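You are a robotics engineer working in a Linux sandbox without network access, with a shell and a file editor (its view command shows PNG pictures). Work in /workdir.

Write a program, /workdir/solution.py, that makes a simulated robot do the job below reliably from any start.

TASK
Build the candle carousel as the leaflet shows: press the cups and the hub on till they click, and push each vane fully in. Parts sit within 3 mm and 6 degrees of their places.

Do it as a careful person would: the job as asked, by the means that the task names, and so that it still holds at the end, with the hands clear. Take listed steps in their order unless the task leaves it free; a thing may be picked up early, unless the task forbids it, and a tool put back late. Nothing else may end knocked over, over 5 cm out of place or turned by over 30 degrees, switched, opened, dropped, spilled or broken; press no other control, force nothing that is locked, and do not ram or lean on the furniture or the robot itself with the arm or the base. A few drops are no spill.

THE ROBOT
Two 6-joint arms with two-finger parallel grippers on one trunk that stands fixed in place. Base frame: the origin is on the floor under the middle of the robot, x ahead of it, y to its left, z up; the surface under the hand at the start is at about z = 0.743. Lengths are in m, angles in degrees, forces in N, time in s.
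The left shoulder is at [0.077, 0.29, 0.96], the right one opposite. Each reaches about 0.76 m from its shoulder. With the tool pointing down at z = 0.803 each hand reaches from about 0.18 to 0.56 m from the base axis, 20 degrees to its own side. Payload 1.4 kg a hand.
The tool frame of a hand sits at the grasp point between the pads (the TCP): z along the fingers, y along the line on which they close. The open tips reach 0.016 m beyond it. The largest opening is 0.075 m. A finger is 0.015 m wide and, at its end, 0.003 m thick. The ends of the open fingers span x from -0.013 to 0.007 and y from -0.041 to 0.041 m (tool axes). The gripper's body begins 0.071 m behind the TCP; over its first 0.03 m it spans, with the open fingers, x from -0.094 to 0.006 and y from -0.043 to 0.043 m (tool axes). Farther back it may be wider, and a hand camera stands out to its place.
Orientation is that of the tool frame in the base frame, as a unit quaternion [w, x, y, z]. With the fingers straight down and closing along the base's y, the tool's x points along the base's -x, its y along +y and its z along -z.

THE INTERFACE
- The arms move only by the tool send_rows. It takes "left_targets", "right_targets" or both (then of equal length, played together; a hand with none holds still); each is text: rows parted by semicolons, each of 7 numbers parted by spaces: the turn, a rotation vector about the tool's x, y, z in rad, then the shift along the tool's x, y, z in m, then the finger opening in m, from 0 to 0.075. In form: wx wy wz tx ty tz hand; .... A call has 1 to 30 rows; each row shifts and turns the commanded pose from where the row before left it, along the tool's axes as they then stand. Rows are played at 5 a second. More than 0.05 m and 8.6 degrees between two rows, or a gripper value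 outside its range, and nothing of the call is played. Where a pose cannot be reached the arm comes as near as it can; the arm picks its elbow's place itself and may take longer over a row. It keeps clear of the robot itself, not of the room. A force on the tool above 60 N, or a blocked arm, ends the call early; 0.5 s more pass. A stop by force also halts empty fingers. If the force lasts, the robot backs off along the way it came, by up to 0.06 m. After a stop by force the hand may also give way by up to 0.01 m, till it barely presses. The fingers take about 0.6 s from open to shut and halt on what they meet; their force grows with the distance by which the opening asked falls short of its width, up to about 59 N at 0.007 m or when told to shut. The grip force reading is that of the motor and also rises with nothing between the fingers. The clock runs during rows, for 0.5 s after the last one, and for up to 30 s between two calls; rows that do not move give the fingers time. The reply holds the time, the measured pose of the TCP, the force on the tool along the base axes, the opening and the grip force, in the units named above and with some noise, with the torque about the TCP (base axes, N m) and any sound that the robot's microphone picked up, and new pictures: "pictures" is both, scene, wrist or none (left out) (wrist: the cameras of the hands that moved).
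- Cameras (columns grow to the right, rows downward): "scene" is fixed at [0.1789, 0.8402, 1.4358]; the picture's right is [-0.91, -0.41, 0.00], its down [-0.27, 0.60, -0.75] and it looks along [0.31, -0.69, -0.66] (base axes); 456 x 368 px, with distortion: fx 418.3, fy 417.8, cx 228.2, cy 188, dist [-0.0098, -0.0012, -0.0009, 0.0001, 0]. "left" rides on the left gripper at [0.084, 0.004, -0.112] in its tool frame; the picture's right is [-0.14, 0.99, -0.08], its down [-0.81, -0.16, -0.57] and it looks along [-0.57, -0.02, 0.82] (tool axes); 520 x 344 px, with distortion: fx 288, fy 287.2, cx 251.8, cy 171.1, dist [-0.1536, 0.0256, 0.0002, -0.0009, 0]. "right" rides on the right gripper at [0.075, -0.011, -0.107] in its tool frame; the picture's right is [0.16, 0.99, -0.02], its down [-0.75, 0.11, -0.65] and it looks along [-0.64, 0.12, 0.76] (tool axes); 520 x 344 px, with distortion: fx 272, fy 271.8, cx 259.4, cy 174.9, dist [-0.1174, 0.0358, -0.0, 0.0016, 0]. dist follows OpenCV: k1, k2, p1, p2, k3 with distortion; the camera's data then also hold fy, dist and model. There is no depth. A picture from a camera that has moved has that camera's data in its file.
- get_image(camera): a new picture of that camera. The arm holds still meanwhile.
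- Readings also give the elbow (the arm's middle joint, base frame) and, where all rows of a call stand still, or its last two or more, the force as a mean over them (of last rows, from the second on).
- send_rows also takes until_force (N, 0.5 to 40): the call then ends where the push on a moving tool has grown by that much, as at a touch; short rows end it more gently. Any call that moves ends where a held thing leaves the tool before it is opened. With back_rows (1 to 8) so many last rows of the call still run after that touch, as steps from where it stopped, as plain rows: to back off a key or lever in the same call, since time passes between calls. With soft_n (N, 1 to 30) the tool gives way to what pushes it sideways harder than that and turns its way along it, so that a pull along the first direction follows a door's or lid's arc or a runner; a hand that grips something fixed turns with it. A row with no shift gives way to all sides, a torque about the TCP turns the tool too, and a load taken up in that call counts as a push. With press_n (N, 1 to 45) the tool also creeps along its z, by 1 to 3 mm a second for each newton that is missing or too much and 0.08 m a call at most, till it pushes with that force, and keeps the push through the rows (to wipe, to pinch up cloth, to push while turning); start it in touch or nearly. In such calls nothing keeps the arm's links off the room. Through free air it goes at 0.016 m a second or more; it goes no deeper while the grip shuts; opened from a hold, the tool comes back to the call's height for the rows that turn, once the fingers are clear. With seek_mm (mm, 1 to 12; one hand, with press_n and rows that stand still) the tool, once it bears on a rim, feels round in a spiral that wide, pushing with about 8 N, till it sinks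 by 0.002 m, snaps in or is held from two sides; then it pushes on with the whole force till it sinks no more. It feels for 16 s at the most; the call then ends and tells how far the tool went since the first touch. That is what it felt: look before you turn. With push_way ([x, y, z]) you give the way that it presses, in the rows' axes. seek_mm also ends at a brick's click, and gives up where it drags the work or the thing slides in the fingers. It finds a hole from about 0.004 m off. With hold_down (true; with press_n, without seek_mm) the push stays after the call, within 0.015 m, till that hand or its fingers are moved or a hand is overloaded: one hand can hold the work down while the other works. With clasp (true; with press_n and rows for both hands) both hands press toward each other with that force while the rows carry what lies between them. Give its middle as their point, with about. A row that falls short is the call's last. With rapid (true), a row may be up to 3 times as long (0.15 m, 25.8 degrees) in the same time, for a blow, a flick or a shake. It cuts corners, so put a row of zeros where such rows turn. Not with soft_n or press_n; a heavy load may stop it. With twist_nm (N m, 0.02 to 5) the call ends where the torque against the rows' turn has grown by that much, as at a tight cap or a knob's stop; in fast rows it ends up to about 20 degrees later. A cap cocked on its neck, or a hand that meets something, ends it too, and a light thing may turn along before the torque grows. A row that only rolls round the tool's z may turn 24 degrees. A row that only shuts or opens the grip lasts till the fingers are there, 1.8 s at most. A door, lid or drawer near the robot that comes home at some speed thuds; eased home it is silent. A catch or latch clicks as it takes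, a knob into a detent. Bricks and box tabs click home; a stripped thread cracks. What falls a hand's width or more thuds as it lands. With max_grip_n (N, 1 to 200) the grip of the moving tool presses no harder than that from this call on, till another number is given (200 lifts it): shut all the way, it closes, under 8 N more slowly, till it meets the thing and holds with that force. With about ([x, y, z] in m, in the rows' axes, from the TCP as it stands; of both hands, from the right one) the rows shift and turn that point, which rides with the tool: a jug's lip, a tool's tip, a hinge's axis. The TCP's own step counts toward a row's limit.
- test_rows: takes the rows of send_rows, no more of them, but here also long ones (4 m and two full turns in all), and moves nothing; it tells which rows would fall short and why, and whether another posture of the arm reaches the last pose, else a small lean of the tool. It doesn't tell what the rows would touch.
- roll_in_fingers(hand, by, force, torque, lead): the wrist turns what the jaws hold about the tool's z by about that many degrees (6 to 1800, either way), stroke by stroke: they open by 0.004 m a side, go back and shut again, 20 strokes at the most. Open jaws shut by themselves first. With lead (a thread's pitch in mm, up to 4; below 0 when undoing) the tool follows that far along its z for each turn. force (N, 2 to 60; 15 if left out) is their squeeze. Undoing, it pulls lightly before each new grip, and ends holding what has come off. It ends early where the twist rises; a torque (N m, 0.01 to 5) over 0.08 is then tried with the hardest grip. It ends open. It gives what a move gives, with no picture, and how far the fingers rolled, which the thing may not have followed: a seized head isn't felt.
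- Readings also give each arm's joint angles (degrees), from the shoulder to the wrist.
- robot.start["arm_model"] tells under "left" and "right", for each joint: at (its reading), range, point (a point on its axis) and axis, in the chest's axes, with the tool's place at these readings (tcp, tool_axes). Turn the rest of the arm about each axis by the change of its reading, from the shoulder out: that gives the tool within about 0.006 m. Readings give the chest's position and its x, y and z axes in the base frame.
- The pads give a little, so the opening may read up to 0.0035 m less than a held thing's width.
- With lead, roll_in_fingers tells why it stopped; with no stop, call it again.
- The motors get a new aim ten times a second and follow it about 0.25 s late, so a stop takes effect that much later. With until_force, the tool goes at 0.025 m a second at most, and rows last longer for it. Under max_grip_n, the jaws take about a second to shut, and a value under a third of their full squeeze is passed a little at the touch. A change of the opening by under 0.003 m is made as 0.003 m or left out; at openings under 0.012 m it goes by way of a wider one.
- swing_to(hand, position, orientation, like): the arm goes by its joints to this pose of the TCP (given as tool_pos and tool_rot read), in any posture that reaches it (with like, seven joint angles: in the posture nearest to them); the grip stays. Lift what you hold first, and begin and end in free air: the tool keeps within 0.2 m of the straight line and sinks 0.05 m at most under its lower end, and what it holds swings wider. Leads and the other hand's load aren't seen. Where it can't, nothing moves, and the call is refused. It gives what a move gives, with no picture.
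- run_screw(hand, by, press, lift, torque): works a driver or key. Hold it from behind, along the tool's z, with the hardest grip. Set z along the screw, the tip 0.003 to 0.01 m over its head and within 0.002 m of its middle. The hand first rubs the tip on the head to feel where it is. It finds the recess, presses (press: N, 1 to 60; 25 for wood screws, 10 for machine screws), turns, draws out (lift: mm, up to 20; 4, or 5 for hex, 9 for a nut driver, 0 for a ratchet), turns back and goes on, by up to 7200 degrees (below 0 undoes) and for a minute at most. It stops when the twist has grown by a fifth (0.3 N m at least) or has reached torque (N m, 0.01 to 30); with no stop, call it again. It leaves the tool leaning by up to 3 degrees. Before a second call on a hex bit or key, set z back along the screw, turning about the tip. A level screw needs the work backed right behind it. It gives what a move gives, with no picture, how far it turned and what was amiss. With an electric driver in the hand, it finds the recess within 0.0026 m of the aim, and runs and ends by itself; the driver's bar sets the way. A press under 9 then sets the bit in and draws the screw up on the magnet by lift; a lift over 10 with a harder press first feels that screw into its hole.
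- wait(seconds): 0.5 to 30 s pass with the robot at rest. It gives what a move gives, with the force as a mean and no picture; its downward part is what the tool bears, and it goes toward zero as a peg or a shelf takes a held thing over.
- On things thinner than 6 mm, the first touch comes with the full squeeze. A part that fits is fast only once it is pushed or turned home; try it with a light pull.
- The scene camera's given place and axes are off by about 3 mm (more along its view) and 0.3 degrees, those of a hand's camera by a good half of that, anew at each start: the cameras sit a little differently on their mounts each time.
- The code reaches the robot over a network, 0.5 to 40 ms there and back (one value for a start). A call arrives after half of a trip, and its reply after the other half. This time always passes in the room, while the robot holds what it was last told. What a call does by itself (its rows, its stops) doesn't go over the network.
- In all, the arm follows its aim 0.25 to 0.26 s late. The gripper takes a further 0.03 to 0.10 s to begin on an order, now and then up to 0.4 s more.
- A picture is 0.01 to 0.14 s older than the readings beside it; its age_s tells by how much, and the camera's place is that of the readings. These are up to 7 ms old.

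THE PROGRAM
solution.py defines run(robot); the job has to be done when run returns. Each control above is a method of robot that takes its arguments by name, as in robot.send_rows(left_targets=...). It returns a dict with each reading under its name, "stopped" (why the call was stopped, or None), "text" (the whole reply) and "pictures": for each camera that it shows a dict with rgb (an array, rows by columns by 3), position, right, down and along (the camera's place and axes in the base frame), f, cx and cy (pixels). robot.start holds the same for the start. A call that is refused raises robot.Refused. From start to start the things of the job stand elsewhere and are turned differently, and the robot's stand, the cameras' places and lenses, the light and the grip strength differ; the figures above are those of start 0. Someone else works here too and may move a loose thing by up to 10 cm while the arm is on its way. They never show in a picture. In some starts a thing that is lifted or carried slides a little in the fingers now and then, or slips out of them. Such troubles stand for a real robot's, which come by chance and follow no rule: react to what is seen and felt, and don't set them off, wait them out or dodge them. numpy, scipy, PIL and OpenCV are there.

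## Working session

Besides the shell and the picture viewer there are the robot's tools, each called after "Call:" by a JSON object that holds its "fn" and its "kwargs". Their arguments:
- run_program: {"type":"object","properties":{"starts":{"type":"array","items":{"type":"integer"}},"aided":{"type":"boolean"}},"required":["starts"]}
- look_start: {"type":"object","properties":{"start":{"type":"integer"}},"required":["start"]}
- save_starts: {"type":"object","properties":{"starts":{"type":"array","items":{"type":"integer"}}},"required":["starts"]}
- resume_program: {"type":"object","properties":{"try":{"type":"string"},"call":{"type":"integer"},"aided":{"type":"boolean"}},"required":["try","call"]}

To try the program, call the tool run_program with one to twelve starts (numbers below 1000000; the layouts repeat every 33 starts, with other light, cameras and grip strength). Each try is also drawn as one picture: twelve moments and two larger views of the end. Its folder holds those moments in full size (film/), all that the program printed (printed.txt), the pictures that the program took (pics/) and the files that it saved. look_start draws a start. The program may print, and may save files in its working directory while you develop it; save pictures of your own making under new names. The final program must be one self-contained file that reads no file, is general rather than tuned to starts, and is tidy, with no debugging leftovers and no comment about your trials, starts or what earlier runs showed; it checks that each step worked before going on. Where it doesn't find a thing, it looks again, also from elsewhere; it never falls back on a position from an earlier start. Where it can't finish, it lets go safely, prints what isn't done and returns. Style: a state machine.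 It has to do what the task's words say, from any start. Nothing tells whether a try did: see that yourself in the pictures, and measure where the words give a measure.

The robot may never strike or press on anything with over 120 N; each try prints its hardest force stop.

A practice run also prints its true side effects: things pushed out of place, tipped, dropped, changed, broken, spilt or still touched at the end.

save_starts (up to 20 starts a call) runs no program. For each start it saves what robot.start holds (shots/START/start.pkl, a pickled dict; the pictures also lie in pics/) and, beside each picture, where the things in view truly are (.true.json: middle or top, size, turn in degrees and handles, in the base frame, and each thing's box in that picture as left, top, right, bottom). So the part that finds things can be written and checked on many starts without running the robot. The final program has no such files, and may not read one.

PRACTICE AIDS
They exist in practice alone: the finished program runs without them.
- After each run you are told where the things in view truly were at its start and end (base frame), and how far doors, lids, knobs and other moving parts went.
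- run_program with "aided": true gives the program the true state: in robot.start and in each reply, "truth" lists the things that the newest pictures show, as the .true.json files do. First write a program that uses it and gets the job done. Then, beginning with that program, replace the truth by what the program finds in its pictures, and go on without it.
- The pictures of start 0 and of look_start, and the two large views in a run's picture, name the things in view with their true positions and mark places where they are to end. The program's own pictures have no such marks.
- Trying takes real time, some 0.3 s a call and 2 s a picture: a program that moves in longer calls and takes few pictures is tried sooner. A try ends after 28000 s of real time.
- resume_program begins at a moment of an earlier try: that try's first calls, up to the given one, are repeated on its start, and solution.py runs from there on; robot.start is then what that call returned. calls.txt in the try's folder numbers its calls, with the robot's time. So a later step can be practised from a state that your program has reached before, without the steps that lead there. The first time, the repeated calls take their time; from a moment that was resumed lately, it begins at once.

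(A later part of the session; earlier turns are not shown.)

```bash
cd /workdir && cat src/h_jobs.py
```

```text
# ---------------------------------------------------------------------------
# Choosing the next job. Costs are rough measures of risk; 1 is about one more grip.
# ---------------------------------------------------------------------------

Job = namedtuple("Job", "manner arm part grip goal")
Prod = namedtuple("Prod", "arm vane start stroke")


class Grip(namedtuple("Grip", "tool width cost squeeze room sink swivels", defaults=[FULL_SQUEEZE, 18 * MM, 0.0, True])):
    """A way to hold a part. The tool's pose is in the part's frame; from there it may sink onto the support."""

    @property
    def opening(self):
        return self.width + self.room


# For each round part: the fingertips' height and reach past the axis, the width there (all in mm), a cost, and the
# squeeze. Tapered parts shoot out of a hard grip.
GRIP_PLACES = {
    "foot": [(32, 6, 5.4, 0, FULL_SQUEEZE)],
    "cup": [(18.5, 2, 23, 0, FULL_SQUEEZE)],
    "candle": [(26, 7, 18, 0, FULL_SQUEEZE), (48, 3, 18, 0.6, FULL_SQUEEZE)],
    "spindle": [(130, 8, 18, 0, FULL_SQUEEZE)],
    "fir": [(9, 3, 29, 0, FULL_SQUEEZE), (24.5, 5, 24.2, 3.2, TAPER_SQUEEZE), (38, 5, 17, 4.5, TAPER_SQUEEZE)],
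    "hub": [(31.5, 3, 22, 0, FULL_SQUEEZE)],
}
PITCHES = np.array([-55, -40, -25, 5, 13, 21, 29, 37, 45, 52, 58, 63, 68]) * DEG
# The height and the width at which a fallen part is taken from any side.
WAISTS = {"cup": (13.7, 36), "candle": (42, 18), "spindle": (110, 18), "fir": (16, 29), "hub": (39, 22)}
SPINS = turn(EZ, np.arange(24) * 15 * DEG)
SHUT_TIPS = np.concatenate([HAND_PIECES[0].skin(MM) * (1, way, 1) for way in (1, -1)])
FINGER_FACES = [((-9, 0, 7), (-24, 0, 19)), ((6.6, 0, 7), (24, 0, -1)), ((-1, 4, 7), (0, 24, 4)), ((-1, -4, 7), (0, -24, 4))]
BACK = pose(-45 * MM * EZ)
HOVER = 32 * MM
HOOK_ROOM = 4.5 * MM
FIRM_PUSH = 46
NEVER = 99.0
REGRIP = 2.5


def vane_grips(scale, yaw, along=86, width=43.5, most_lean=32):
    """Grips across a vane, by default where it is widest, the hand looking toward the heading yaw."""
    return [Grip(hand_pose(np.array((along * scale, 0, 3 + 3 * abs(lean))) * MM, yaw, lean) @ pose(np.array((-2.5 - 4 * lean, 0, -16)) * MM),
                 width * scale * MM, 4 * (lean - 8 * DEG) ** 2 - 0.03 * width, room=9 * MM, sink=8 * MM)
            for lean in np.arange(-16, most_lean + 1, 8) * DEG]


def body_grips(kind, scale):
    return [Grip(hand_pose(EZ * (height * scale + past * np.cos(pitch) + 4 * abs(np.sin(pitch))) * MM, 0, pitch)
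                 @ pose((-3 * MM, 0, (past - 16) * MM)), width * scale * MM, cost + abs(pitch - 30 * DEG) / (100 * DEG), squeeze)
            for height, past, width, cost, squeeze in GRIP_PLACES[kind] for pitch in PITCHES]


def grips_of(kind, scale):
    """The grips with which a part can be fitted. A cup tips under a hard push unless both fingertips stand flat on its dish."""
    if kind == "vane":
        return vane_grips(scale, np.pi)
    if kind == "cup":
        return [Grip(hand_pose((14 * scale + 2) * MM * EZ, 0, lean) @ pose(np.array((-2.5 - 20 * lean, 0, -16)) * MM),
                     23 * scale * MM, (lean / (5 * DEG)) ** 2, FULL_SQUEEZE, 7 * MM, 8 * MM, False) for lean in np.array([0, 3, 5]) * DEG]
    return body_grips(kind, scale)


def spare_grips(part):
    """Further grips, for moving a part that stands or lies awkwardly."""
    if part.kind == "vane":
        return vane_grips(part.scale, 0) + [grip for yaw in (0, np.pi) for grip in vane_grips(part.scale, yaw, 12, 16, 48)]
    height, width = np.multiply(WAISTS[part.kind], part.scale * MM)
    return body_grips(part.kind, part.scale) * (part.kind == "cup") + [
        Grip(hand_pose(height * EZ, 0, pitch) @ pose((-2 * MM, 0, -12 * MM)), width, REGRIP, room=12 * MM)
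        for pitch in np.arange(-180, 180, 8) * DEG if part.fallen and abs(abs(pitch) - tilt_of(part.pose)) < 55 * DEG]


def hooks_of(vane, pull):
    """The ways to set the fingertips behind a vane's long edge, each with the pose into which it turns the vane.

    Both tips side by side set that edge square to the pull; shut and sideways they reach farther.
    """
    side, hooks = -np.sign(vane.pose[:3, 1] @ pull), []
    edge = pose(np.array((74, 19.4 * side, 0)) * vane.scale * MM, EZ * side * 102.3 * DEG)
    square = pose((vane.pose @ edge)[:3, 3], EZ * heading(-pull))
    for pitch, roll in itertools.product(np.arange(20, 61, 5) * DEG, (0, -90 * DEG, 90 * DEG)):
        tool = hand_pose((0, 14 * MM * side, -6 * MM), 0, pitch, roll) @ pose(-FINGER_TIP[0] + 4.5 * MM * EX * bool(roll))
        points = carry(tool, SHUT_TIPS)
        tool = square @ nudged(tool, (HOOK_ROOM - points[abs(points[:, 2]) < 2 * MM, 0].min()) * EX)
        hooks.append((Grip(inverse(vane.pose) @ tool, 0.0, pitch + abs(roll), room=24 * MM * (not roll)),
                      vane.pose if roll else square @ inverse(edge)))
    return hooks


def prods_of(vane, looseness):
    """Poses that set a face of the shut fingers before the outer end of a fitted vane, their costs, and the stroke that pushes it in.

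    A drooping vane jams unless its end is lifted on the way.
    """
    seat, run_up = vane.seat, min(creep_of(vane) + 2 * looseness, 14 * MM) + 8 * MM
    way = 0.5 * EZ - seat.outward
    start = pose(carry(seat.pose, 0.1 * vane.scale * EX) - 3 * MM * EZ - run_up * way, EZ * heading(seat.outward))
    (rolls, leans, yaws), tools = combinations(range(-90, 91, 15), (4, -12), (0, 20, -20)) * DEG, []
    for point, normal in FINGER_FACES:
        face, across = pose(np.multiply(point, MM)), unit(np.cross(EZ, normal))
        face[:3, :3] = np.c_[-unit(np.array(normal)), across, unit(np.cross(across, normal))]
        tools.append(start @ turn(EZ, yaws) @ turn(EY, leans) @ turn(EX, -rolls) @ inverse(face))
    costs = (rolls + 0.2) ** 2 + 0.7 * (yaws != 0) + 0.9 * (leans < 0)
    return np.concatenate(tools), np.tile(costs, len(tools)), (run_up + 7 * MM) * way


def clear_of_each_other(prods):
    (centres, radii), (others, sizes) = (prod.arm.balls_at(prod.arm.calibration.posture(prod.start)[0]) for prod in prods)
    return (length(centres[:, None] - others) - radii[:, None] - sizes).min() > ARM_GAP + 35 * MM


def fewest_touches(vanes, touches, looseness):
    """The cheapest sequence of touches, each a cost and one or two prods, that serves the vanes as far as they can be reached.

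    Each touch shakes the vanes that were served before it, so the loosest vane comes last.
    """
    if not vanes:
        return 0, []
    last = max(vanes, key=looseness)
    cost, rest = fewest_touches([vane for vane in vanes if vane is not last], touches, looseness)
    choices = [(cost + 25, rest)]
    for extra, prods in touches:
        others = [vane for vane in vanes if all(vane is not prod.vane for prod in prods)]
        if last not in others and len(others) + len(prods) == len(vanes):
            cost, rest = fewest_touches(others, touches, looseness)
            choices.append((cost + extra + 3 + 2 * max(map(looseness, others), default=0) / MM, rest + [prods]))
    return min(choices, key=lambda choice: choice[0])


def easiest(space, tools, costs, way_out, to_see=None, pressing=False, limit=NEVER):
    """Of tool poses to work in, come to and leave again: the cost and the number of the best."""
    arm = space.arm
    postures, margins = zip(*(arm.calibration.posture(poses) for poses in (tools, tools @ BACK, pose(way_out) @ tools)))
    postures, margin = np.array(postures), np.min(margins, 0)
    costs = costs + (postures[0, :, 4:] ** 2) @ (0.5, 0.1) + np.clip(1 - margin / (10 * DEG), 0, 1) + NEVER * (margin < 1.5 * DEG)
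    if pressing:
        costs = costs + (np.maximum(FIRM_PUSH - arm.lasting_push(postures[0]), 0) / 12) ** 2
    least, best = NEVER, 0
    for number in np.argsort(costs):
        if costs[number] >= min(least, limit):
            break
        gap = space.gaps(postures[:, number], 10 * MM).min()
        cost = costs[number] + (10 * MM - gap) / (4 * MM) + NEVER * (gap < 2 * MM)
        if cost < least and to_see is not None:
            cost += space.hidden(to_see, tools[number])
        if pressing and cost < least:
            posture = postures[0, number]
            cost += 3 * (not space.allows(posture - arm.calibration.values[0] + np.outer((10, 22, 34, FIRM_PUSH), arm.bend(posture))))
        if cost < least:
            least, best = cost, number
    return least, best


def spins_of(kind):
    return SPINS[:1] if kind == "vane" else SPINS


def seating(space, seat, grips, limit=NEVER):
    """The best of the grips for bringing a part onto a seat: cost, grip, and the part's turn on the seat."""
    grips, spins = [grip for grip in grips if grip.cost < NEVER] or grips, spins_of(seat.kind)
    tools = np.concatenate([nudged(seat.pose, 3 * MM * EZ * (not seat.base)) @ spins @ grip.tool for grip in grips])
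    shut = ROOT_SKIN[ROOT_SKIN[:, 2] < -20 * MM] + EY * min(grip.width for grip in grips) / 2
    space.load(max(grip.opening for grip in grips)).add(np.r_[shut, shut * (1, -1, 1)])
    cost, number = easiest(space, tools, np.repeat([grip.cost for grip in grips], len(spins)), seat.outward * (seat.depth + HOVER),
                           seat.entrance, bool(seat.base) and FITTINGS[seat.kind].clicks, limit)
    return cost, grips[number // len(spins)], spins[number % len(spins)]


def cheapest(options):
    cost, choice = min(options, key=lambda option: option[0], default=(NEVER, None))
    return choice if cost < NEVER else None


class Planner:
    def __init__(self, bench):
        self.bench, self.site, self.whim = bench, None, 0.0

    def varied(self, grips):
        """After setbacks the costs are shaken, so that the same thing is not tried again and again."""
        return [grip._replace(cost=grip.cost + self.whim * self.bench.random.random()) for grip in grips]

    def pickings(self, arm, part, at=None, without=(), spare=()):
        """Each grip, turned round the part as suits the arm best, with the cost of taking the part that way."""
        space, spins, found = self.bench.space(arm, [part, *without], True), spins_of(part.kind), []
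        at = part.pose if at is None else at
        for grip in self.varied([*grips_of(part.kind, part.scale), *spare]):
            tools, slips = at @ spins @ grip.tool, grip.squeeze == TAPER_SQUEEZE and tilt_of(at) > 20 * DEG
            cost, number = easiest(space.load(grip.opening), tools, grip.cost + 2 * abs(tools[:, 2, 1]) + NEVER * slips, 20 * MM * EZ)
            found.append(grip._replace(tool=spins[number] @ grip.tool, cost=cost))
        return found

    def choose_site(self):
        """Where the foot should stand: near both arms, clear of the vanes, with few parts in its way there."""
        bench, foot = self.bench, self.bench.foot
        small = bench.loose("cup", "candle", "spindle", "fir", "hub")
        sites = np.r_[[foot.place[:2]], grid((0.36, -0.25), (0.7, 0.2), 0.01)]
        paths = np.linspace(foot.place[:2], sites, 12)
        fixed = cKDTree(bench.points([*foot.family(), *small])[:, :2]).query(paths)[0]
        costs = NEVER * ((bench.inside(sites) < 0.07) | (fixed.min(0) < min(0.125 * bench.scale, fixed[0, 0] - MM)))
        costs += 0.7 * (length(sites - sites[0]) > 0) + length(sites - sites[0])
        costs += sum(self.obstructs(part, paths) for part in small)
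        reaches = np.array([length(sites - shoulder(side)[:2]) for side in SIDES])
        costs += (np.maximum(reaches.min(0) - 0.45, 0) / 0.03) ** 2 + ((np.maximum(reaches - 0.52, 0) / 0.06) ** 2).sum(0)
        for vane in bench.loose("vane"):
            costs += (np.maximum(0.3 - length(sites - vane.middle()[:2]), 0) / 0.04) ** 2
        return sites[costs.argmin()]

    def obstructs(self, part, paths):
        """For each path of the foot, whether it comes closer to the part than is safe."""
        gaps = cKDTree(part.skin()[::4, :2]).query(paths)[0] - 0.112 * self.bench.scale
        return gaps.min(0) < np.minimum(10 * MM, gaps[0] - MM)

    def spots(self, part, near):
        """Free places on the table for a part, with costs; those at a handy distance from the given arms are cheap."""
        bench = self.bench
        places, skin = grid((0.26, -0.5), (0.66, 0.5), 0.01), SKINS[part.kind] - SKINS[part.kind].mean(0)
        radius = length(skin[:, :2 + part.fallen]).max() * part.scale
        room = cKDTree(bench.points([part])[::3, :2]).query(places)[0] - radius
        lane = np.linspace(bench.foot.place[:2], bench.foot.place[:2] if self.site is None else self.site, 12)
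        room = np.minimum(room, cKDTree(lane).query(places)[0] - 0.125 * bench.scale - radius)
        costs = np.maximum(0.06 - room, 0) / 0.03 + NEVER * ((room < 0.015) | (bench.inside(places) < min(radius, 0.04)))
        costs += sum((abs(length(places - shoulder(arm.side)[:2]) - 0.42) / 0.12) ** 2 for arm in near)
        for _ in range(8):
            place = places[costs.argmin()]
            if costs.min() < NEVER:
                yield costs.min(), np.array([*place, bench.table])
            costs = costs + NEVER * (length(places - place) < 0.05)

    def berths(self, part, arm, taker):
        """Seats on the table, with costs. A fallen part that cannot be stood up at once is laid crosswise before the taker."""
        tilts = [tilt for tilt in RESTING_TILTS[part.kind] if tilt * DEG < tilt_of(part.pose) + 25 * DEG or part is arm.held]
        for (cost, place), (stage, tilt) in itertools.product(self.spots(part, {arm, taker}), enumerate(tilts)):
            for yaw in (100, 140, 180, 220, 260) if part.kind == "vane" else (100, 260) if tilt else (0,):
                at = pose(place, EZ * (taker.bearing(place) + yaw * DEG)) @ resting_pose(part.kind, tilt * DEG, part.scale)
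                yield cost + 2 * REGRIP * stage, Seat(part.kind, None, at)

    def way_down(self, arm, grips):
        """A berth for the part in the hand, and its turn there. If the hand has no room over the table, it lets go a little above."""
        space = self.bench.space(arm)
        for drop in (0, 4 * MM, 9 * MM):
            berths = [(extra, Seat(berth.kind, None, nudged(berth.pose, drop * EZ))) for extra, berth in self.berths(arm.held, arm, arm)]
            ways = [(extra, berth, *seating(space, berth, grips)) for extra, berth in berths]
            way = cheapest((extra + cost, (berth, spin)) for extra, berth, cost, _, spin in ways if drop or tilt_of(berth.pose) < DEG)
            if way:
                return way
        return None

    def shift(self, part, taker=None):
        """Jobs, with costs, that put the part on a free spot, which the taker reaches if there is one."""
        least = NEVER
        for arm in self.bench.arms:
            grips, space = self.pickings(arm, part, spare=spare_grips(part)), self.bench.space(arm, [part], True)
            for extra, berth in self.berths(part, arm, taker or arm) if min(grip.cost for grip in grips) < NEVER else ():
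                cost, grip, _ = seating(space, berth, grips, least - extra)
                if cost + extra < least:
                    spare = spare_grips(part) if tilt_of(berth.pose) > DEG else ()
                    again = min(grip.cost for grip in self.pickings(taker or arm, part, berth.pose, spare=spare))
                    if again < (NEVER if spare else REGRIP - 1):
                        least = min(least, cost + extra + max(again, 0))
                        yield cost + extra + max(again, 0), Job("carry", arm, part, grip, berth)

    def unblock(self, part):
        """Jobs that take away a neighbour which keeps the hands from the part."""
        for other in self.bench.loose("cup", "candle", "spindle", "fir", "hub"):
            if other is not part and length(other.place - part.place) < 0.25:
                if min(grip.cost for arm in self.bench.arms for grip in self.pickings(arm, part, without=[other])) < NEVER:
                    yield from self.shift(other)

    def slide(self, part, goal, manner="slide", grips=None, arms=None):
        """Jobs that move the part to the goal without lifting it."""
        path, spins = line(part.pose, goal, 0.03), spins_of(part.kind)
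        for arm in arms or self.bench.arms:
            start, way = (self.bench.space(arm, without, True) for without in ([part], part.family()))
            for grip in self.varied(grips or grips_of(part.kind, part.scale)):
                tools = path[:, None] @ spins @ grip.tool
                postures, margins = (np.array(column) for column in zip(*map(arm.calibration.posture, tools)))
                costs = grip.cost + postures[-1, :, 4:] ** 2 @ (0.5, 0.1) + NEVER * (margins.min(0) < 3 * DEG)
                costs += NEVER * ~arm.reaches(tools[-1] @ BACK)
                for number in np.flatnonzero(costs < NEVER):
                    costs[number] += NEVER * (way.load(grip.opening).gaps(postures[1:, number], 6 * MM).min() < 4 * MM)
                cost, number = easiest(start.load(grip.opening), tools[0], costs, 0 * EZ)
                yield cost, Job(manner, arm, part, grip._replace(tool=spins[number] @ grip.tool), goal)

    def spin(self, part, angle):
        """Jobs that turn the part by the angle, or by as much of it as one grip can."""
        angle /= np.ceil(abs(angle) / (91 * DEG))
        for share in (1, 0.5):
            for cost, job in self.slide(part, part.pose @ turn(EZ, share * angle), "twirl" if part.seat else "slide"):
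                yield cost / share + 1 / share, job

    def rake(self, vane, arm):
        """Jobs that draw a vane to where the arm can take it, along the rails if it lies on them."""
        frame, first, last = self.bench.rails
        pull, farthest = unit((shoulder(arm.side) - vane.middle()) * (1, 1, 0)), 0.1
        if vane.place[2] > self.bench.table + 0.6 * RAIL_HEIGHT:
            toward = np.sign(pull @ frame[:3, 1])
            pull, farthest = toward * frame[:3, 1], toward * ((last if toward > 0 else first) - carry(inverse(frame), vane.place)[1])
        others = cKDTree(np.concatenate([part.skin()[::3] for part in self.bench.parts if part is not vane]))
        hooks = [(hook, left) for hook, left in hooks_of(vane, pull) if arm.reaches(vane.pose @ hook.tool)]
        for distance in np.arange(0.005, farthest + 0.012, 0.01) if abs(vane.pose[:3, 1] @ pull) > 0.7 else ():
            stroke, again = distance * pull, {}
            for hook, left in hooks:
                end = nudged(left, stroke)
                if (hook.room or 0.02 < distance < 0.06) and others.query(carry(end, SKINS["vane"][::5] * vane.scale))[0].min() > 8 * MM:
                    if hook.room not in again:
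                        again[hook.room] = min(REGRIP + 0.5, *(grip.cost for grip in self.pickings(arm, vane, end)))
                    for cost, job in self.slide(vane, nudged(vane.pose, stroke), "rake", [hook], [arm]):
                        yield cost + 2 * again[hook.room] - 2 * distance, job._replace(goal=(stroke, end))

    def touches(self, vanes):
        """The ways to push one of the vanes in with one hand, or two of them against each other with both hands, with costs."""
        singles = []
        for arm in self.bench.arms:
            space = self.bench.space(arm, (), True).load(0)
            for vane in vanes:
                tools, costs, stroke = prods_of(vane, self.bench.looseness(vane))
                costs = costs + self.whim * self.bench.random.random(len(costs)) + NEVER * ~arm.reaches(pose(stroke) @ tools)
                cost, number = easiest(space, tools, costs, 0 * EZ)
                singles += [(cost, Prod(arm, vane, tools[number], stroke))] if cost < NEVER else []
        return [(cost, [prod]) for cost, prod in singles] + [
            (cost + more + 0.5 * one.vane.seat.outward @ two.vane.seat.outward + 4 * self.whim, [one, two])
            for (cost, one), (more, two) in itertools.combinations(singles, 2)
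            if one.arm is not two.arm and one.vane.seat.outward @ two.vane.seat.outward < 0 and clear_of_each_other([one, two])]

    def prod(self, vanes):
        """The job that pushes these vanes home, or else one that turns them into better reach."""
        hub, least, best = vanes[0].seat.base, np.inf, None
        start, risk = hub.pose, REGRIP + 30 * (max(map(creep_of, hub.riders())) > 9 * MM)
        for angle in np.array([0, 15, -15, 30, -30, 60, -60, 90]) * DEG:
            effort = bool(angle) * risk + abs(angle)
            if effort + 1.5 * len(vanes) < least:
                hub.pose = start @ turn(EZ, angle)
                cost, touches = fewest_touches(vanes, self.touches(vanes), self.bench.looseness)
                hub.pose = start
                if touches and effort + cost < least:
                    job = cheapest(self.spin(hub, angle)) if angle else Job("prod", None, hub, None, touches)
                    least, best = (effort + cost, job) if job else (least, best)
        return best

    def fetch(self, parts, arm):
        """Jobs that bring one of the parts to where the arm can take it well."""
        jobs = [option for part in parts for option in self.shift(part, arm)]
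        jobs += [option for part in parts if part.kind == "vane" for option in self.rake(part, arm)]
        return jobs if cheapest(jobs) else [option for part in parts for option in self.unblock(part)]

    def best_turn(self, table, seats, arm, grips, limit):
        """The cost of seating a part with one of the grips, if below the limit, and the turn that the table needs first."""
        start, least, best = table.pose, NEVER, 0
        step = 360 if FITTINGS[seats[0].kind].count == 1 else 90 if table is self.bench.foot else 15
        for angle in np.outer(np.arange(0, 181, step), (DEG, -DEG)).ravel()[1:]:
            effort = bool(angle) + abs(angle) / (180 * DEG)
            if effort + min(grip.cost for grip in grips) < min(least, limit) - 0.2:
                table.pose = start @ turn(EZ, angle)
                space = self.bench.space(arm, (), True)
                cost = effort + min(seating(space, seat, grips, min(least, limit) - effort)[0] for seat in seats)
                if cost < min(least, limit) - 0.2:
                    least, best = cost, angle
        table.pose = start
        return least, best

    def options(self, kind, parts):
        """Costs of the ways to fit one of these parts, each with a function that gives its first job."""
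        bench, seats, found, pickings = self.bench, self.bench.free_seats(kind), [], {}
        table = bench.foot if kind == "candle" else seats[0].base
        for arm in bench.arms:
            space, pickings[arm] = bench.space(arm, (), True), [self.pickings(arm, part) for part in parts]
            for (part, grips), seat in itertools.product(zip(parts, pickings[arm]), seats):
                cost, grip, _ = seating(space, seat, grips)
                found.append((cost, lambda job=Job("carry", arm, part, grip, seat): job))
        for arm in bench.arms:
            grips = [min(alike, key=lambda grip: grip.cost) for alike in zip(*pickings[arm])]
            cost, angle = self.best_turn(table, seats, arm, grips, min(cost for cost, _ in found))
            job = cheapest(self.spin(table, angle)) if angle else None
            found += [(cost, lambda job=job: job)] if job else []
        regrip, limit = REGRIP * (1 + min(part.shifts for part in parts)), min(cost for cost, _ in found)
        handy = [grip._replace(cost=max(grip.cost, 0) + regrip) for grip in grips_of(kind, bench.scale)]
        return found + [(self.best_turn(table, seats, arm, handy, limit)[0], lambda arm=arm: cheapest(self.fetch(parts, arm)))
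                        for arm in bench.arms]

    def next_job(self, kind):
        bench, foot = self.bench, self.bench.foot
        if self.site is None:
            self.site = self.choose_site()
        if bench.loose("spindle") and length(self.site - foot.place[:2]) > 15 * MM:
            lane = np.linspace(foot.place[:2], self.site, 12)
            blocking = [part for part in bench.loose("cup", "candle", "spindle", "fir", "hub") if self.obstructs(part, lane)]
            moves = [option for part in blocking for option in self.shift(part)]
            # On its way the foot is turned, so that a gap between the candles will face the nearer arm.
            toward = min((shoulder(side)[:2] - self.site for side in SIDES), key=length)
            angle = wrap(heading(toward) - heading(foot.pose[:3, 0]) - 45 * DEG, 90 * DEG)
            goal = nudged(foot.pose, [*(self.site - foot.place[:2]), 0], EZ * angle)
            job = cheapest(moves if blocking else self.slide(foot, goal))
            if job:
                return job
        self.site = foot.place[:2]
        groups = [bench.loose(kind)]
        if kind == "vane":
            # The row beside the carousel goes first, before fitted vanes hang over it.
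            gaps = [abs((vane.middle() - foot.place) @ bench.rails[0][:3, 0]) for vane in groups[0]]
            groups.insert(0, [vane for vane, gap in zip(groups[0], gaps) if gap < min(gaps) + 0.06])
        plans = (plan for parts in groups for cost, plan in sorted(self.options(kind, parts), key=lambda option: option[0]) if cost < NEVER)
        return next(filter(None, (plan() for plan in plans)), None)
```

```bash
cd /workdir && cat src/a_kin.py src/b_view.py
```

```text
"""Build the candle carousel in the leaflet's order: cups, candles, spindle, firs, hub, vanes."""
import contextlib
import copy
import heapq
import itertools
from collections import namedtuple

import cv2
import numpy as np
from scipy import ndimage, signal, sparse
from scipy.sparse.csgraph import connected_components
from scipy.spatial import ConvexHull, cKDTree
from scipy.spatial.transform import Rotation

# ---------------------------------------------------------------------------
# Poses are 4 x 4 matrices; lengths are in metres, angles in radians.
# ---------------------------------------------------------------------------

MM = 1e-3
DEG = np.pi / 180
EX, EY, EZ = np.eye(3)


def pose(place=(0, 0, 0), rotvec=(0, 0, 0)):
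    place, rotvec = np.asarray(place, float), np.array(rotvec, float)
    T = np.zeros((place + rotvec).shape[:-1] + (4, 4))
    T[..., :3, :3], T[..., :3, 3], T[..., 3, 3] = Rotation.from_rotvec(rotvec).as_matrix(), place, 1
    return T


def turn(axis, angle):
    return pose(rotvec=np.multiply.outer(angle, axis))


def combinations(*values):
    return np.array(list(itertools.product(*values))).T


def inverse(T):
    return np.linalg.inv(T)


def carry(T, points):
    return np.asarray(points, float) @ T[:3, :3].T + T[:3, 3]


def rotvec_of(T):
    return Rotation.from_matrix(T[:3, :3]).as_rotvec()


def nudged(T, shift=(0, 0, 0), rotvec=(0, 0, 0)):
    """T shifted, and turned about its own origin, both in the axes of its parent frame."""
    out = pose(T[:3, 3] + shift, rotvec)
    out[:3, :3] = out[:3, :3] @ T[:3, :3]
    return out


def between(A, B, share):
    return nudged(A, share * (B[:3, 3] - A[:3, 3]), share * rotvec_of(B @ inverse(A)))


def length(v):
    return np.linalg.norm(v, axis=-1)


def unit(v):
    return v / np.maximum(length(v), 1e-12)[..., None]


def heading(v):
    return np.arctan2(v[1], v[0])


def wrap(angle, period=2 * np.pi):
    return (angle + period / 2) % period - period / 2


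def tilt_of(T):
    return np.arccos(np.clip(T[2, 2], -1, 1))


def ring(angles, radius=1.0, height=0.0):
    angles = np.asarray(angles, float)
    return np.stack([radius * np.cos(angles), radius * np.sin(angles), height + 0 * angles], -1)


def hand_pose(place, yaw, pitch, roll=0.0):
    """The tool at place, its fingers swung by pitch from straight down toward the heading yaw."""
    return pose(place) @ turn(EZ, yaw) @ turn(EY, np.pi - pitch) @ turn(EZ, roll)


# ---------------------------------------------------------------------------
# Kinematics. Both arms are alike; a posture is six angles, counted from the
# one with the upper arm upright and all the rest pointing ahead.
# ---------------------------------------------------------------------------

SIDES = {"left": 1.0, "right": -1.0}
JOINT_AXES = (2, 1, 1, 1, 2, 0)
LINKS = np.array([(0.02, 0, 0), (0, 0, 0.264), (0.245, 0, 0.06), (0.074, 0, 0), (0.0353, 0, 0), (0.131, 0, -0.044)])
UPPER_ARM, FOREARM, ELBOW_CROOK = length(LINKS[1]), length(LINKS[2]), np.arctan2(LINKS[2, 0], LINKS[2, 2])
JOINT_LOW = np.array([-100, -60, -88, -88, -88, -118]) * DEG
JOINT_HIGH = np.array([100, 118, 80, 88, 88, 118]) * DEG
FLANGE = turn(EY, np.pi / 2)
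LINK_MASSES = (0.0, 1.47, 0.98, 0.47, 0.4, 0.7)
MASS_CENTRES = np.array([(0, 0, 0), (0, 0, 0.132), (0.122, 0, 0.03), (0.052, 0, 0.05), (0.035, 0, 0), (0.04, 0, -0.004)])


def shoulder(side):
    return np.array([0.06, 0.3 * SIDES[side], 0.96])


def link_frames(side, angles):
    """The frames of the six links and of the tool, for one posture or a stack of them."""
    angles = np.asarray(angles, float)
    frames = np.zeros(angles.shape[:-1] + (7, 4, 4))
    T, offset = np.eye(4), shoulder(side)
    for j, axis in enumerate(JOINT_AXES):
        u, v = (axis + 1) % 3, (axis + 2) % 3
        step = np.zeros(angles.shape[:-1] + (4, 4))
        step[..., axis, axis] = step[..., 3, 3] = 1
        step[..., u, u] = step[..., v, v] = np.cos(angles[..., j])
        step[..., v, u] = np.sin(angles[..., j])
        step[..., u, v] = -step[..., v, u]
        step[..., :3, 3] = offset
        T = frames[..., j, :, :] = T @ step
        offset = LINKS[j]
    frames[..., 6, :, :] = T @ pose(offset) @ FLANGE
    return frames


def tool_at(side, angles):
    return link_frames(side, angles)[..., 6, :, :]


def joint_axes(frames):
    return np.einsum("...jab,jb->...ja", frames[..., :6, :3, :3], np.eye(3)[list(JOINT_AXES)])


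def joint_margin(angles):
    return np.minimum(angles - JOINT_LOW, JOINT_HIGH - angles).min(-1)


def posture_for(side, T):
    """The posture that puts the tool at T, and how far (an angle) it is from the arm's limits."""
    x, y, z = (T[..., :3, :] @ (-0.044, 0, -0.1663, 1) - shoulder(side)).T
    base = np.arctan2(y, x)
    M = (turn(EZ, -base) @ T @ FLANGE.T).T
    slope = np.arctan2(-M[0, 2], M[0, 0])
    out = np.hypot(x, y) - LINKS[0, 0] - LINKS[3, 0] * np.cos(slope)
    up = z + LINKS[3, 0] * np.sin(slope)
    span = np.hypot(out, up)
    bend = np.arccos(np.clip((span ** 2 - UPPER_ARM ** 2 - FOREARM ** 2) / (2 * UPPER_ARM * FOREARM), -1, 1))
    lift = np.arctan2(out, up) - np.arctan2(FOREARM * np.sin(bend), UPPER_ARM + FOREARM * np.cos(bend))
    elbow = bend - ELBOW_CROOK
    angles = np.array([base, lift, elbow, slope - lift - elbow,
                       np.arcsin(np.clip(M[0, 1], -1, 1)), np.arctan2(-M[2, 1], M[1, 1])]).T
    return angles, np.minimum(joint_margin(angles), (UPPER_ARM + FOREARM - span - 2 * MM) * 0.5 * DEG / MM)


def gravity_torques(side, angles):
    frames = link_frames(side, angles)
    centres = np.einsum("jab,jb->ja", frames[:6, :3, :3], MASS_CENTRES) + frames[:6, :3, 3]
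    levers = centres[None] - frames[:6, None, :3, 3]
    moments = np.einsum("jk,jka->ja", np.triu(np.tile(LINK_MASSES, (6, 1))), levers)
    return (np.cross(moments, -9.81 * EZ) * joint_axes(frames)).sum(1)


class Calibration:
    """How an arm's true pose differs from the one that its motors tell.

    The rows of values: joint offsets; sag for each N m of gravity; play that gravity takes up; play
    that the last motion takes up; shift and tilt of the arm's base; shift and tilt of its camera.
    """

    UNITS = np.array([[DEG] * 6] * 4 + [[MM] * 3 + [DEG] * 3] * 2)
    USUAL = UNITS * [(0, 0.45, 0.25, 0, 0, 0), (0, 0.035, 0.05, 0.3, 0.4, 0.4), (0, 0, 0, 0.25, 0.09, 0.05),
                     (0.125, 0.02, 0.01, 0.01, 0.035, 0.025), (1.3, 0, -3.1, 0, -1.1, 0), (0, 0, 0, 0, 0, 0)]
    SPREAD = UNITS * [(0.4, 0.6, 0.7, 4, 3, 4), (0.001, 0.02, 0.025, 0.1, 0.2, 0.1), (0.001, 0.001, 0.001, 0.1, 0.06, 0.08),
                      (0.04, 0.02, 0.015, 0.02, 0.025, 0.025), (1.5, 1.5, 2, 0.12, 0.25, 0.35), (2, 2, 2, 0.2, 0.2, 0.2)]
    HOME = np.array([0, 3, 14, 73, 0, 0]) * DEG

    def __init__(self, side):
        self.side = side
        self.adopt(self.USUAL)

    def adopt(self, values):
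        """The readings are about right with the arm at home: the joints make up for what their offsets do there."""
        self.values = values
        drift = tool_at(self.side, [self.HOME, self.HOME + values[0]])[:, :3, 3]
        centre, self.make_up = shoulder(self.side), drift[0] - drift[1] + 4.7 * MM * EX
        self.base = pose(centre + drift[0] - drift[1] + values[4, :3], values[4, 3:]) @ pose(-centre)

    def shortfall(self, angles):
        """The shift that is not made up for when the arm is stretched, since the elbow gives only so much."""
        base, lift, elbow = np.asarray(angles).T[:3]
        bend = elbow + ELBOW_CROOK
        out, up = (UPPER_ARM * share(lift) + FOREARM * share(lift + bend) for share in (np.sin, np.cos))
        need = abs(ring(base, out, up) @ self.make_up) / (UPPER_ARM * FOREARM * np.maximum(np.sin(bend), 0.01))
        return pose(np.multiply.outer(1 / np.maximum(need / (8.3 * DEG), 1) - 1, self.make_up))

    def _causes(self, angles, play):
        torques = gravity_torques(self.side, angles)
        return np.array([np.ones(6), torques, np.tanh(torques / 0.05), -play * np.ones(6)])

    def correction(self, angles, play):
        """The motion that takes the hand from where it is read to where it truly is."""
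        bent = angles + (self._causes(angles, play) * self.values[:4]).sum(0)
        read, true = tool_at(self.side, [angles, bent])
        return self.shortfall(bent) @ self.base @ true @ inverse(read)

    def mount(self):
        return pose(self.values[5, :3], self.values[5, 3:])

    def posture(self, T):
        """The true posture for a true pose of the tool, and how far it is from the arm's limits."""
        true, margin = posture_for(self.side, inverse(self.base) @ T)
        for _ in range(3):
            true, margin = posture_for(self.side, inverse(self.shortfall(true) @ self.base) @ T)
        return true, np.minimum(margin, joint_margin(true - self.values[0]))

    def frames(self, postures):
        return (self.shortfall(postures) @ self.base)[..., None, :, :] @ link_frames(self.side, postures)

    def motor_angles(self, posture, play):
        return posture - (self._causes(posture - self.values[0], play) * self.values[:4]).sum(0)

    def camera_jacobian(self, angles, play, camera):
        """The camera's shift and turn (6 rows) for a change of each of the values (36 columns)."""
        def twists(posture, point):
            frames = link_frames(self.side, posture + self.values[0])
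            axes = joint_axes(frames)
            point = frames[6, :3, 3] if point is None else point
            return np.r_[np.cross(axes, point - frames[:6, :3, 3]).T, axes.T]

        joints = twists(angles, carry(inverse(self.base), camera[:3, 3]))
        blocks = [joints * cause for cause in self._causes(angles, play)]
        blocks[0][:3] -= twists(self.HOME, None)[:3]
        base = np.eye(6)
        base[:3, 3:] = np.cross(np.eye(3), camera[:3, 3] - shoulder(self.side)).T
        return np.hstack(blocks + [base, np.kron(np.eye(2), camera[:3, :3])])


# ---------------------------------------------------------------------------
# Pictures, and the calibration of the arms from them.
# ---------------------------------------------------------------------------

FINGER_TIP = np.array([(7, 0, 16), (7, 2.5, 16), (-2, 0, 16), (-2, 2.5, 16), (6, 0.5, -8), (6, 6.5, -8), (-21, 0.5, -8), (-21, 6.5, -8)]) * MM
FINGER_ROOT = np.array([(6, 0.5, -8), (6, 6.5, -8), (-21, 0.5, -8), (-50, 2, -45), (-94, 3, -66), (3, 2, -70),
                        (3, 26.5, -70), (3, 24.5, -56), (-94, 26, -70)]) * MM
PALM = np.array(list(itertools.product((-94, 6), (-44, 44), (-67, -140)))) * MM


class View:
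    """A picture from a hand's camera, with the true poses of camera and tool."""

    def __init__(self, picture, arm):
        self.rgb = np.ascontiguousarray(picture["rgb"], np.uint8)
        self.focal = np.array([picture["f"], picture.get("fy", picture["f"])], float)
        self.centre = np.array([picture["cx"], picture["cy"]], float)
        self.dist = np.array(picture.get("dist", np.zeros(5)), float)
        axes = Rotation.from_matrix(np.transpose([picture["right"], picture["down"], picture["along"]]))
        self.read_camera = pose(picture["position"], axes.as_rotvec())
        self.read_tool, self.angles, self.play = arm.read_tool, arm.angles, arm.play
        self.width, self.calibration = arm.width, arm.calibration
        self.colour = np.sqrt(cv2.GaussianBlur(self.rgb.astype(np.float32) ** 2, (0, 0), 0.7))
        self.locate()
        self.free = self._beside_hand()

    def locate(self):
        correction = self.calibration.correction(self.angles, self.play)
        self.tool = correction @ self.read_tool
        self.camera = correction @ self.read_camera @ self.calibration.mount()

    @property
    def eye(self):
        return self.camera[:3, 3]

    def _beside_hand(self):
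        """For each pixel, how many pixels away the hand itself or the picture's border is."""
        mask = np.zeros(self.rgb.shape[:2], np.uint8)
        mask[1:-1, 1:-1] = 1
        solids = [(piece + EY * self.width / 2) * (1, way, 1) for piece in (FINGER_TIP, FINGER_ROOT) for way in (1, -1)]
        for corners in solids + [PALM]:
            points = (corners[:, None] + corners[None]).reshape(-1, 3) / 2
            cv2.fillConvexPoly(mask, cv2.convexHull(np.round(self.project(carry(self.tool, points))).astype(np.int32)), 0)
        return cv2.distanceTransform(mask, cv2.DIST_L2, 3)

    def project(self, points):
        local = (np.asarray(points) - self.eye) @ self.camera[:3, :3]
        flat = local[..., :2] / np.maximum(local[..., 2:], MM)
        r2 = np.minimum((flat * flat).sum(-1, keepdims=True), 3.0)
        k1, k2, p1, p2, _ = self.dist
        near = np.clip(flat, -2, 2)
        skew = 2 * near[..., :1] * near[..., 1:] * (p1, p2) + (r2 + 2 * near * near) * (p2, p1)
        return (flat * (1 + k1 * r2 + k2 * r2 * r2) + skew) * self.focal + self.centre

    def flatten(self, pixels):
        """Pixels as points of an ideal picture, one unit ahead of the camera."""
        K = np.array([[self.focal[0], 0, self.centre[0]], [0, self.focal[1], self.centre[1]], [0, 0, 1]])
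        pixels = np.array(pixels, float).reshape(-1, 1, 2)
        flat = cv2.undistortPointsIter(pixels, K, self.dist, None, None, (3, 30, 1e-6)).reshape(-1, 2)
        return np.c_[flat, np.ones(len(flat))]

    def rays(self, pixels):
        return unit(self.flatten(pixels) @ self.camera[:3, :3].T)

    def on_level(self, pixels, height):
        rays = self.rays(pixels)
        return self.eye + rays * (height - self.eye[2]) / rays[:, 2:]


def sample(image, pixels):
    """The image's values at any array of pixel places; zero outside it."""
    flat = np.clip(pixels, -9, 9999).reshape(-1, 2).astype(np.float32)
    count = len(flat)
    grid = np.zeros((count // 256 + 1, 256, 2), np.float32)
    grid.reshape(-1, 2)[:count] = flat
    values = cv2.remap(image, grid, None, cv2.INTER_LINEAR)
    return values.reshape((-1,) + image.shape[2:])[:count].reshape(pixels.shape[:-1] + image.shape[2:])


def feature_tracks(views):
    """Sightings of marks that several views show: view, mark, ideal picture point and weight of each."""
    sift = cv2.SIFT_create(nfeatures=800, contrastThreshold=0.015, enable_precise_upscale=True)
    flats, codes, weights = [], [], []
    for view in views:
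        keys, code = sift.detectAndCompute(cv2.cvtColor(view.rgb, cv2.COLOR_RGB2GRAY), (view.free > 10).astype(np.uint8))
        if len(keys) < 2:
            keys, code = [cv2.KeyPoint(0, 0, 1)] * 2, np.ones((2, 128), np.float32)
        flats.append(view.flatten([key.pt for key in keys]))
        codes.append(np.sqrt(code / code.sum(1, keepdims=True)))
        weights.append(np.array([view.focal[0] / (0.3 + 0.05 * key.size) for key in keys]))
    first = np.cumsum([0] + [len(flat) for flat in flats])
    links = [np.zeros((0, 2), int)]
    for i, j in itertools.combinations(range(len(views)), 2):
        likeness = codes[i] @ codes[j].T
        best = likeness.argmax(1)
        gaps = np.sqrt(np.maximum(2 - 2 * np.partition(likeness, -2, 1)[:, -2:], 0))
        a = np.flatnonzero((likeness.argmax(0)[best] == np.arange(len(best))) & (gaps[:, 1] < 0.8 * gaps[:, 0]))
        along_i = unit(flats[i][a] @ views[i].camera[:3, :3].T)
        along_j = unit(flats[j][best[a]] @ views[j].camera[:3, :3].T)
        seen = unit(views[i].eye - views[j].eye + along_i[:, None] * np.geomspace(0.12, 3, 60)[:, None])
        a = a[(seen * along_j[:, None]).sum(2).max(1) > np.cos(11 * DEG)]
        if len(a) < 10:
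            continue
        agree = cv2.findEssentialMat(flats[i][a, :2].copy(), flats[j][best[a], :2].copy(), np.eye(3), cv2.RANSAC, 0.99, 0.004)[1]
        if agree is not None and agree.sum() >= 9:
            a = a[agree.ravel() > 0]
            links.append(np.c_[first[i] + a, first[j] + best[a]])
    links = np.concatenate(links)
    mark = connected_components(sparse.coo_matrix((np.ones(len(links)), links.T), shape=(first[-1],) * 2), directed=False)[1]
    owner = np.repeat(np.arange(len(views)), np.diff(first))
    _, pair, repeats = np.unique(mark * len(views) + owner, return_inverse=True, return_counts=True)
    keep = repeats[pair] == 1
    keep &= np.bincount(mark, keep)[mark] >= 3
    return owner[keep], np.unique(mark[keep], return_inverse=True)[1], np.concatenate(flats)[keep], np.concatenate(weights)[keep]


def calibrate(views, calibrations):
    """Bundle adjustment of both arms' calibrations. Gives the well-seen marks and the typical misfit."""
    owner, mark, flat, weight = feature_tracks(views)
    if len(mark) < 100:
        return np.zeros((0, 3)), np.inf
    gather = sparse.csr_matrix((np.ones(len(mark)), (mark, np.arange(len(mark)))))

    def per_mark(values):
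        return (gather @ values.reshape(len(mark), -1)).reshape((-1,) + values.shape[1:])

    spread = np.tile(Calibration.SPREAD.ravel(), len(calibrations))
    trust = np.ones(len(mark))
    for step in range(24):
        cameras = np.array([view.camera for view in views])[owner]
        axes, eyes = cameras[:, :3, :3], cameras[:, :3, 3]
        if step in (0, 3, 6, 10):
            rays = unit(np.einsum("nij,nj->ni", axes, flat))
            across = (np.eye(3) * 1.0001 - rays[:, :, None] * rays[:, None]) * (0.03 + trust)[:, None, None]
            marks = np.linalg.solve(per_mark(across), per_mark(across @ (eyes + 0.5 * rays)[..., None]))[..., 0]
        sight = marks[mark] - eyes
        local = np.einsum("nji,nj->ni", axes, sight)
        depth = np.maximum(local[:, 2:], 0.03)
        miss = (local[:, :2] / depth - flat[:, :2]) * weight[:, None]
        error = length(miss)
        tolerance = max(1.5, 1.5 * np.median(error), 30 * 0.7 ** step)
        trust = (local[:, 2] > 0.03) * ((error < 4 * tolerance) | (step < 12)) / (1 + (error / tolerance) ** 2)
        lens = np.concatenate([np.eye(2) / depth[..., None], -(local[:, :2] / depth ** 2)[..., None]], 2)
        by_mark = lens @ axes.transpose(0, 2, 1) * (weight * np.sqrt(trust))[:, None, None]
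        twists = np.zeros((len(views), 6, len(spread)))
        for i, view in enumerate(views):
            k = 36 * calibrations.index(view.calibration)
            twists[i, :, k:k + 36] = view.calibration.camera_jacobian(view.angles, view.play, view.camera)
        by_value = np.concatenate([-by_mark, np.cross(by_mark, sight[:, None])], 2) @ (twists * spread)[owner]
        miss = (miss * np.sqrt(trust)[:, None])[..., None]
        back = by_mark.transpose(0, 2, 1)
        looseness = np.linalg.inv(per_mark(back @ by_mark) + 30 * np.eye(3))
        coupling, pull = per_mark(back @ by_value), per_mark(back @ miss)
        solved = (looseness @ coupling).reshape(-1, len(spread))
        rows = by_value.reshape(-1, len(spread))
        unusual = np.concatenate([(c.values - c.USUAL).ravel() for c in calibrations]) / spread
        change = -np.linalg.solve(rows.T @ rows - coupling.reshape(solved.shape).T @ solved + 4 * np.eye(len(spread)),
                                  rows.T @ miss.ravel() - solved.T @ pull.ravel() + 4 * unusual)
        marks -= (looseness @ (pull + (coupling @ change)[..., None]))[..., 0]
        for calibration, values in zip(calibrations, (change * spread).reshape(-1, 6, 6)):
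            calibration.adopt(calibration.values + values)
        for view in views:
            view.locate()
    sure = (per_mark((trust > 0.3) * 1.0) >= 3) & (np.trace(looseness, axis1=1, axis2=2) < (8 * MM) ** 2)
    return marks[sure], np.median(error)
```

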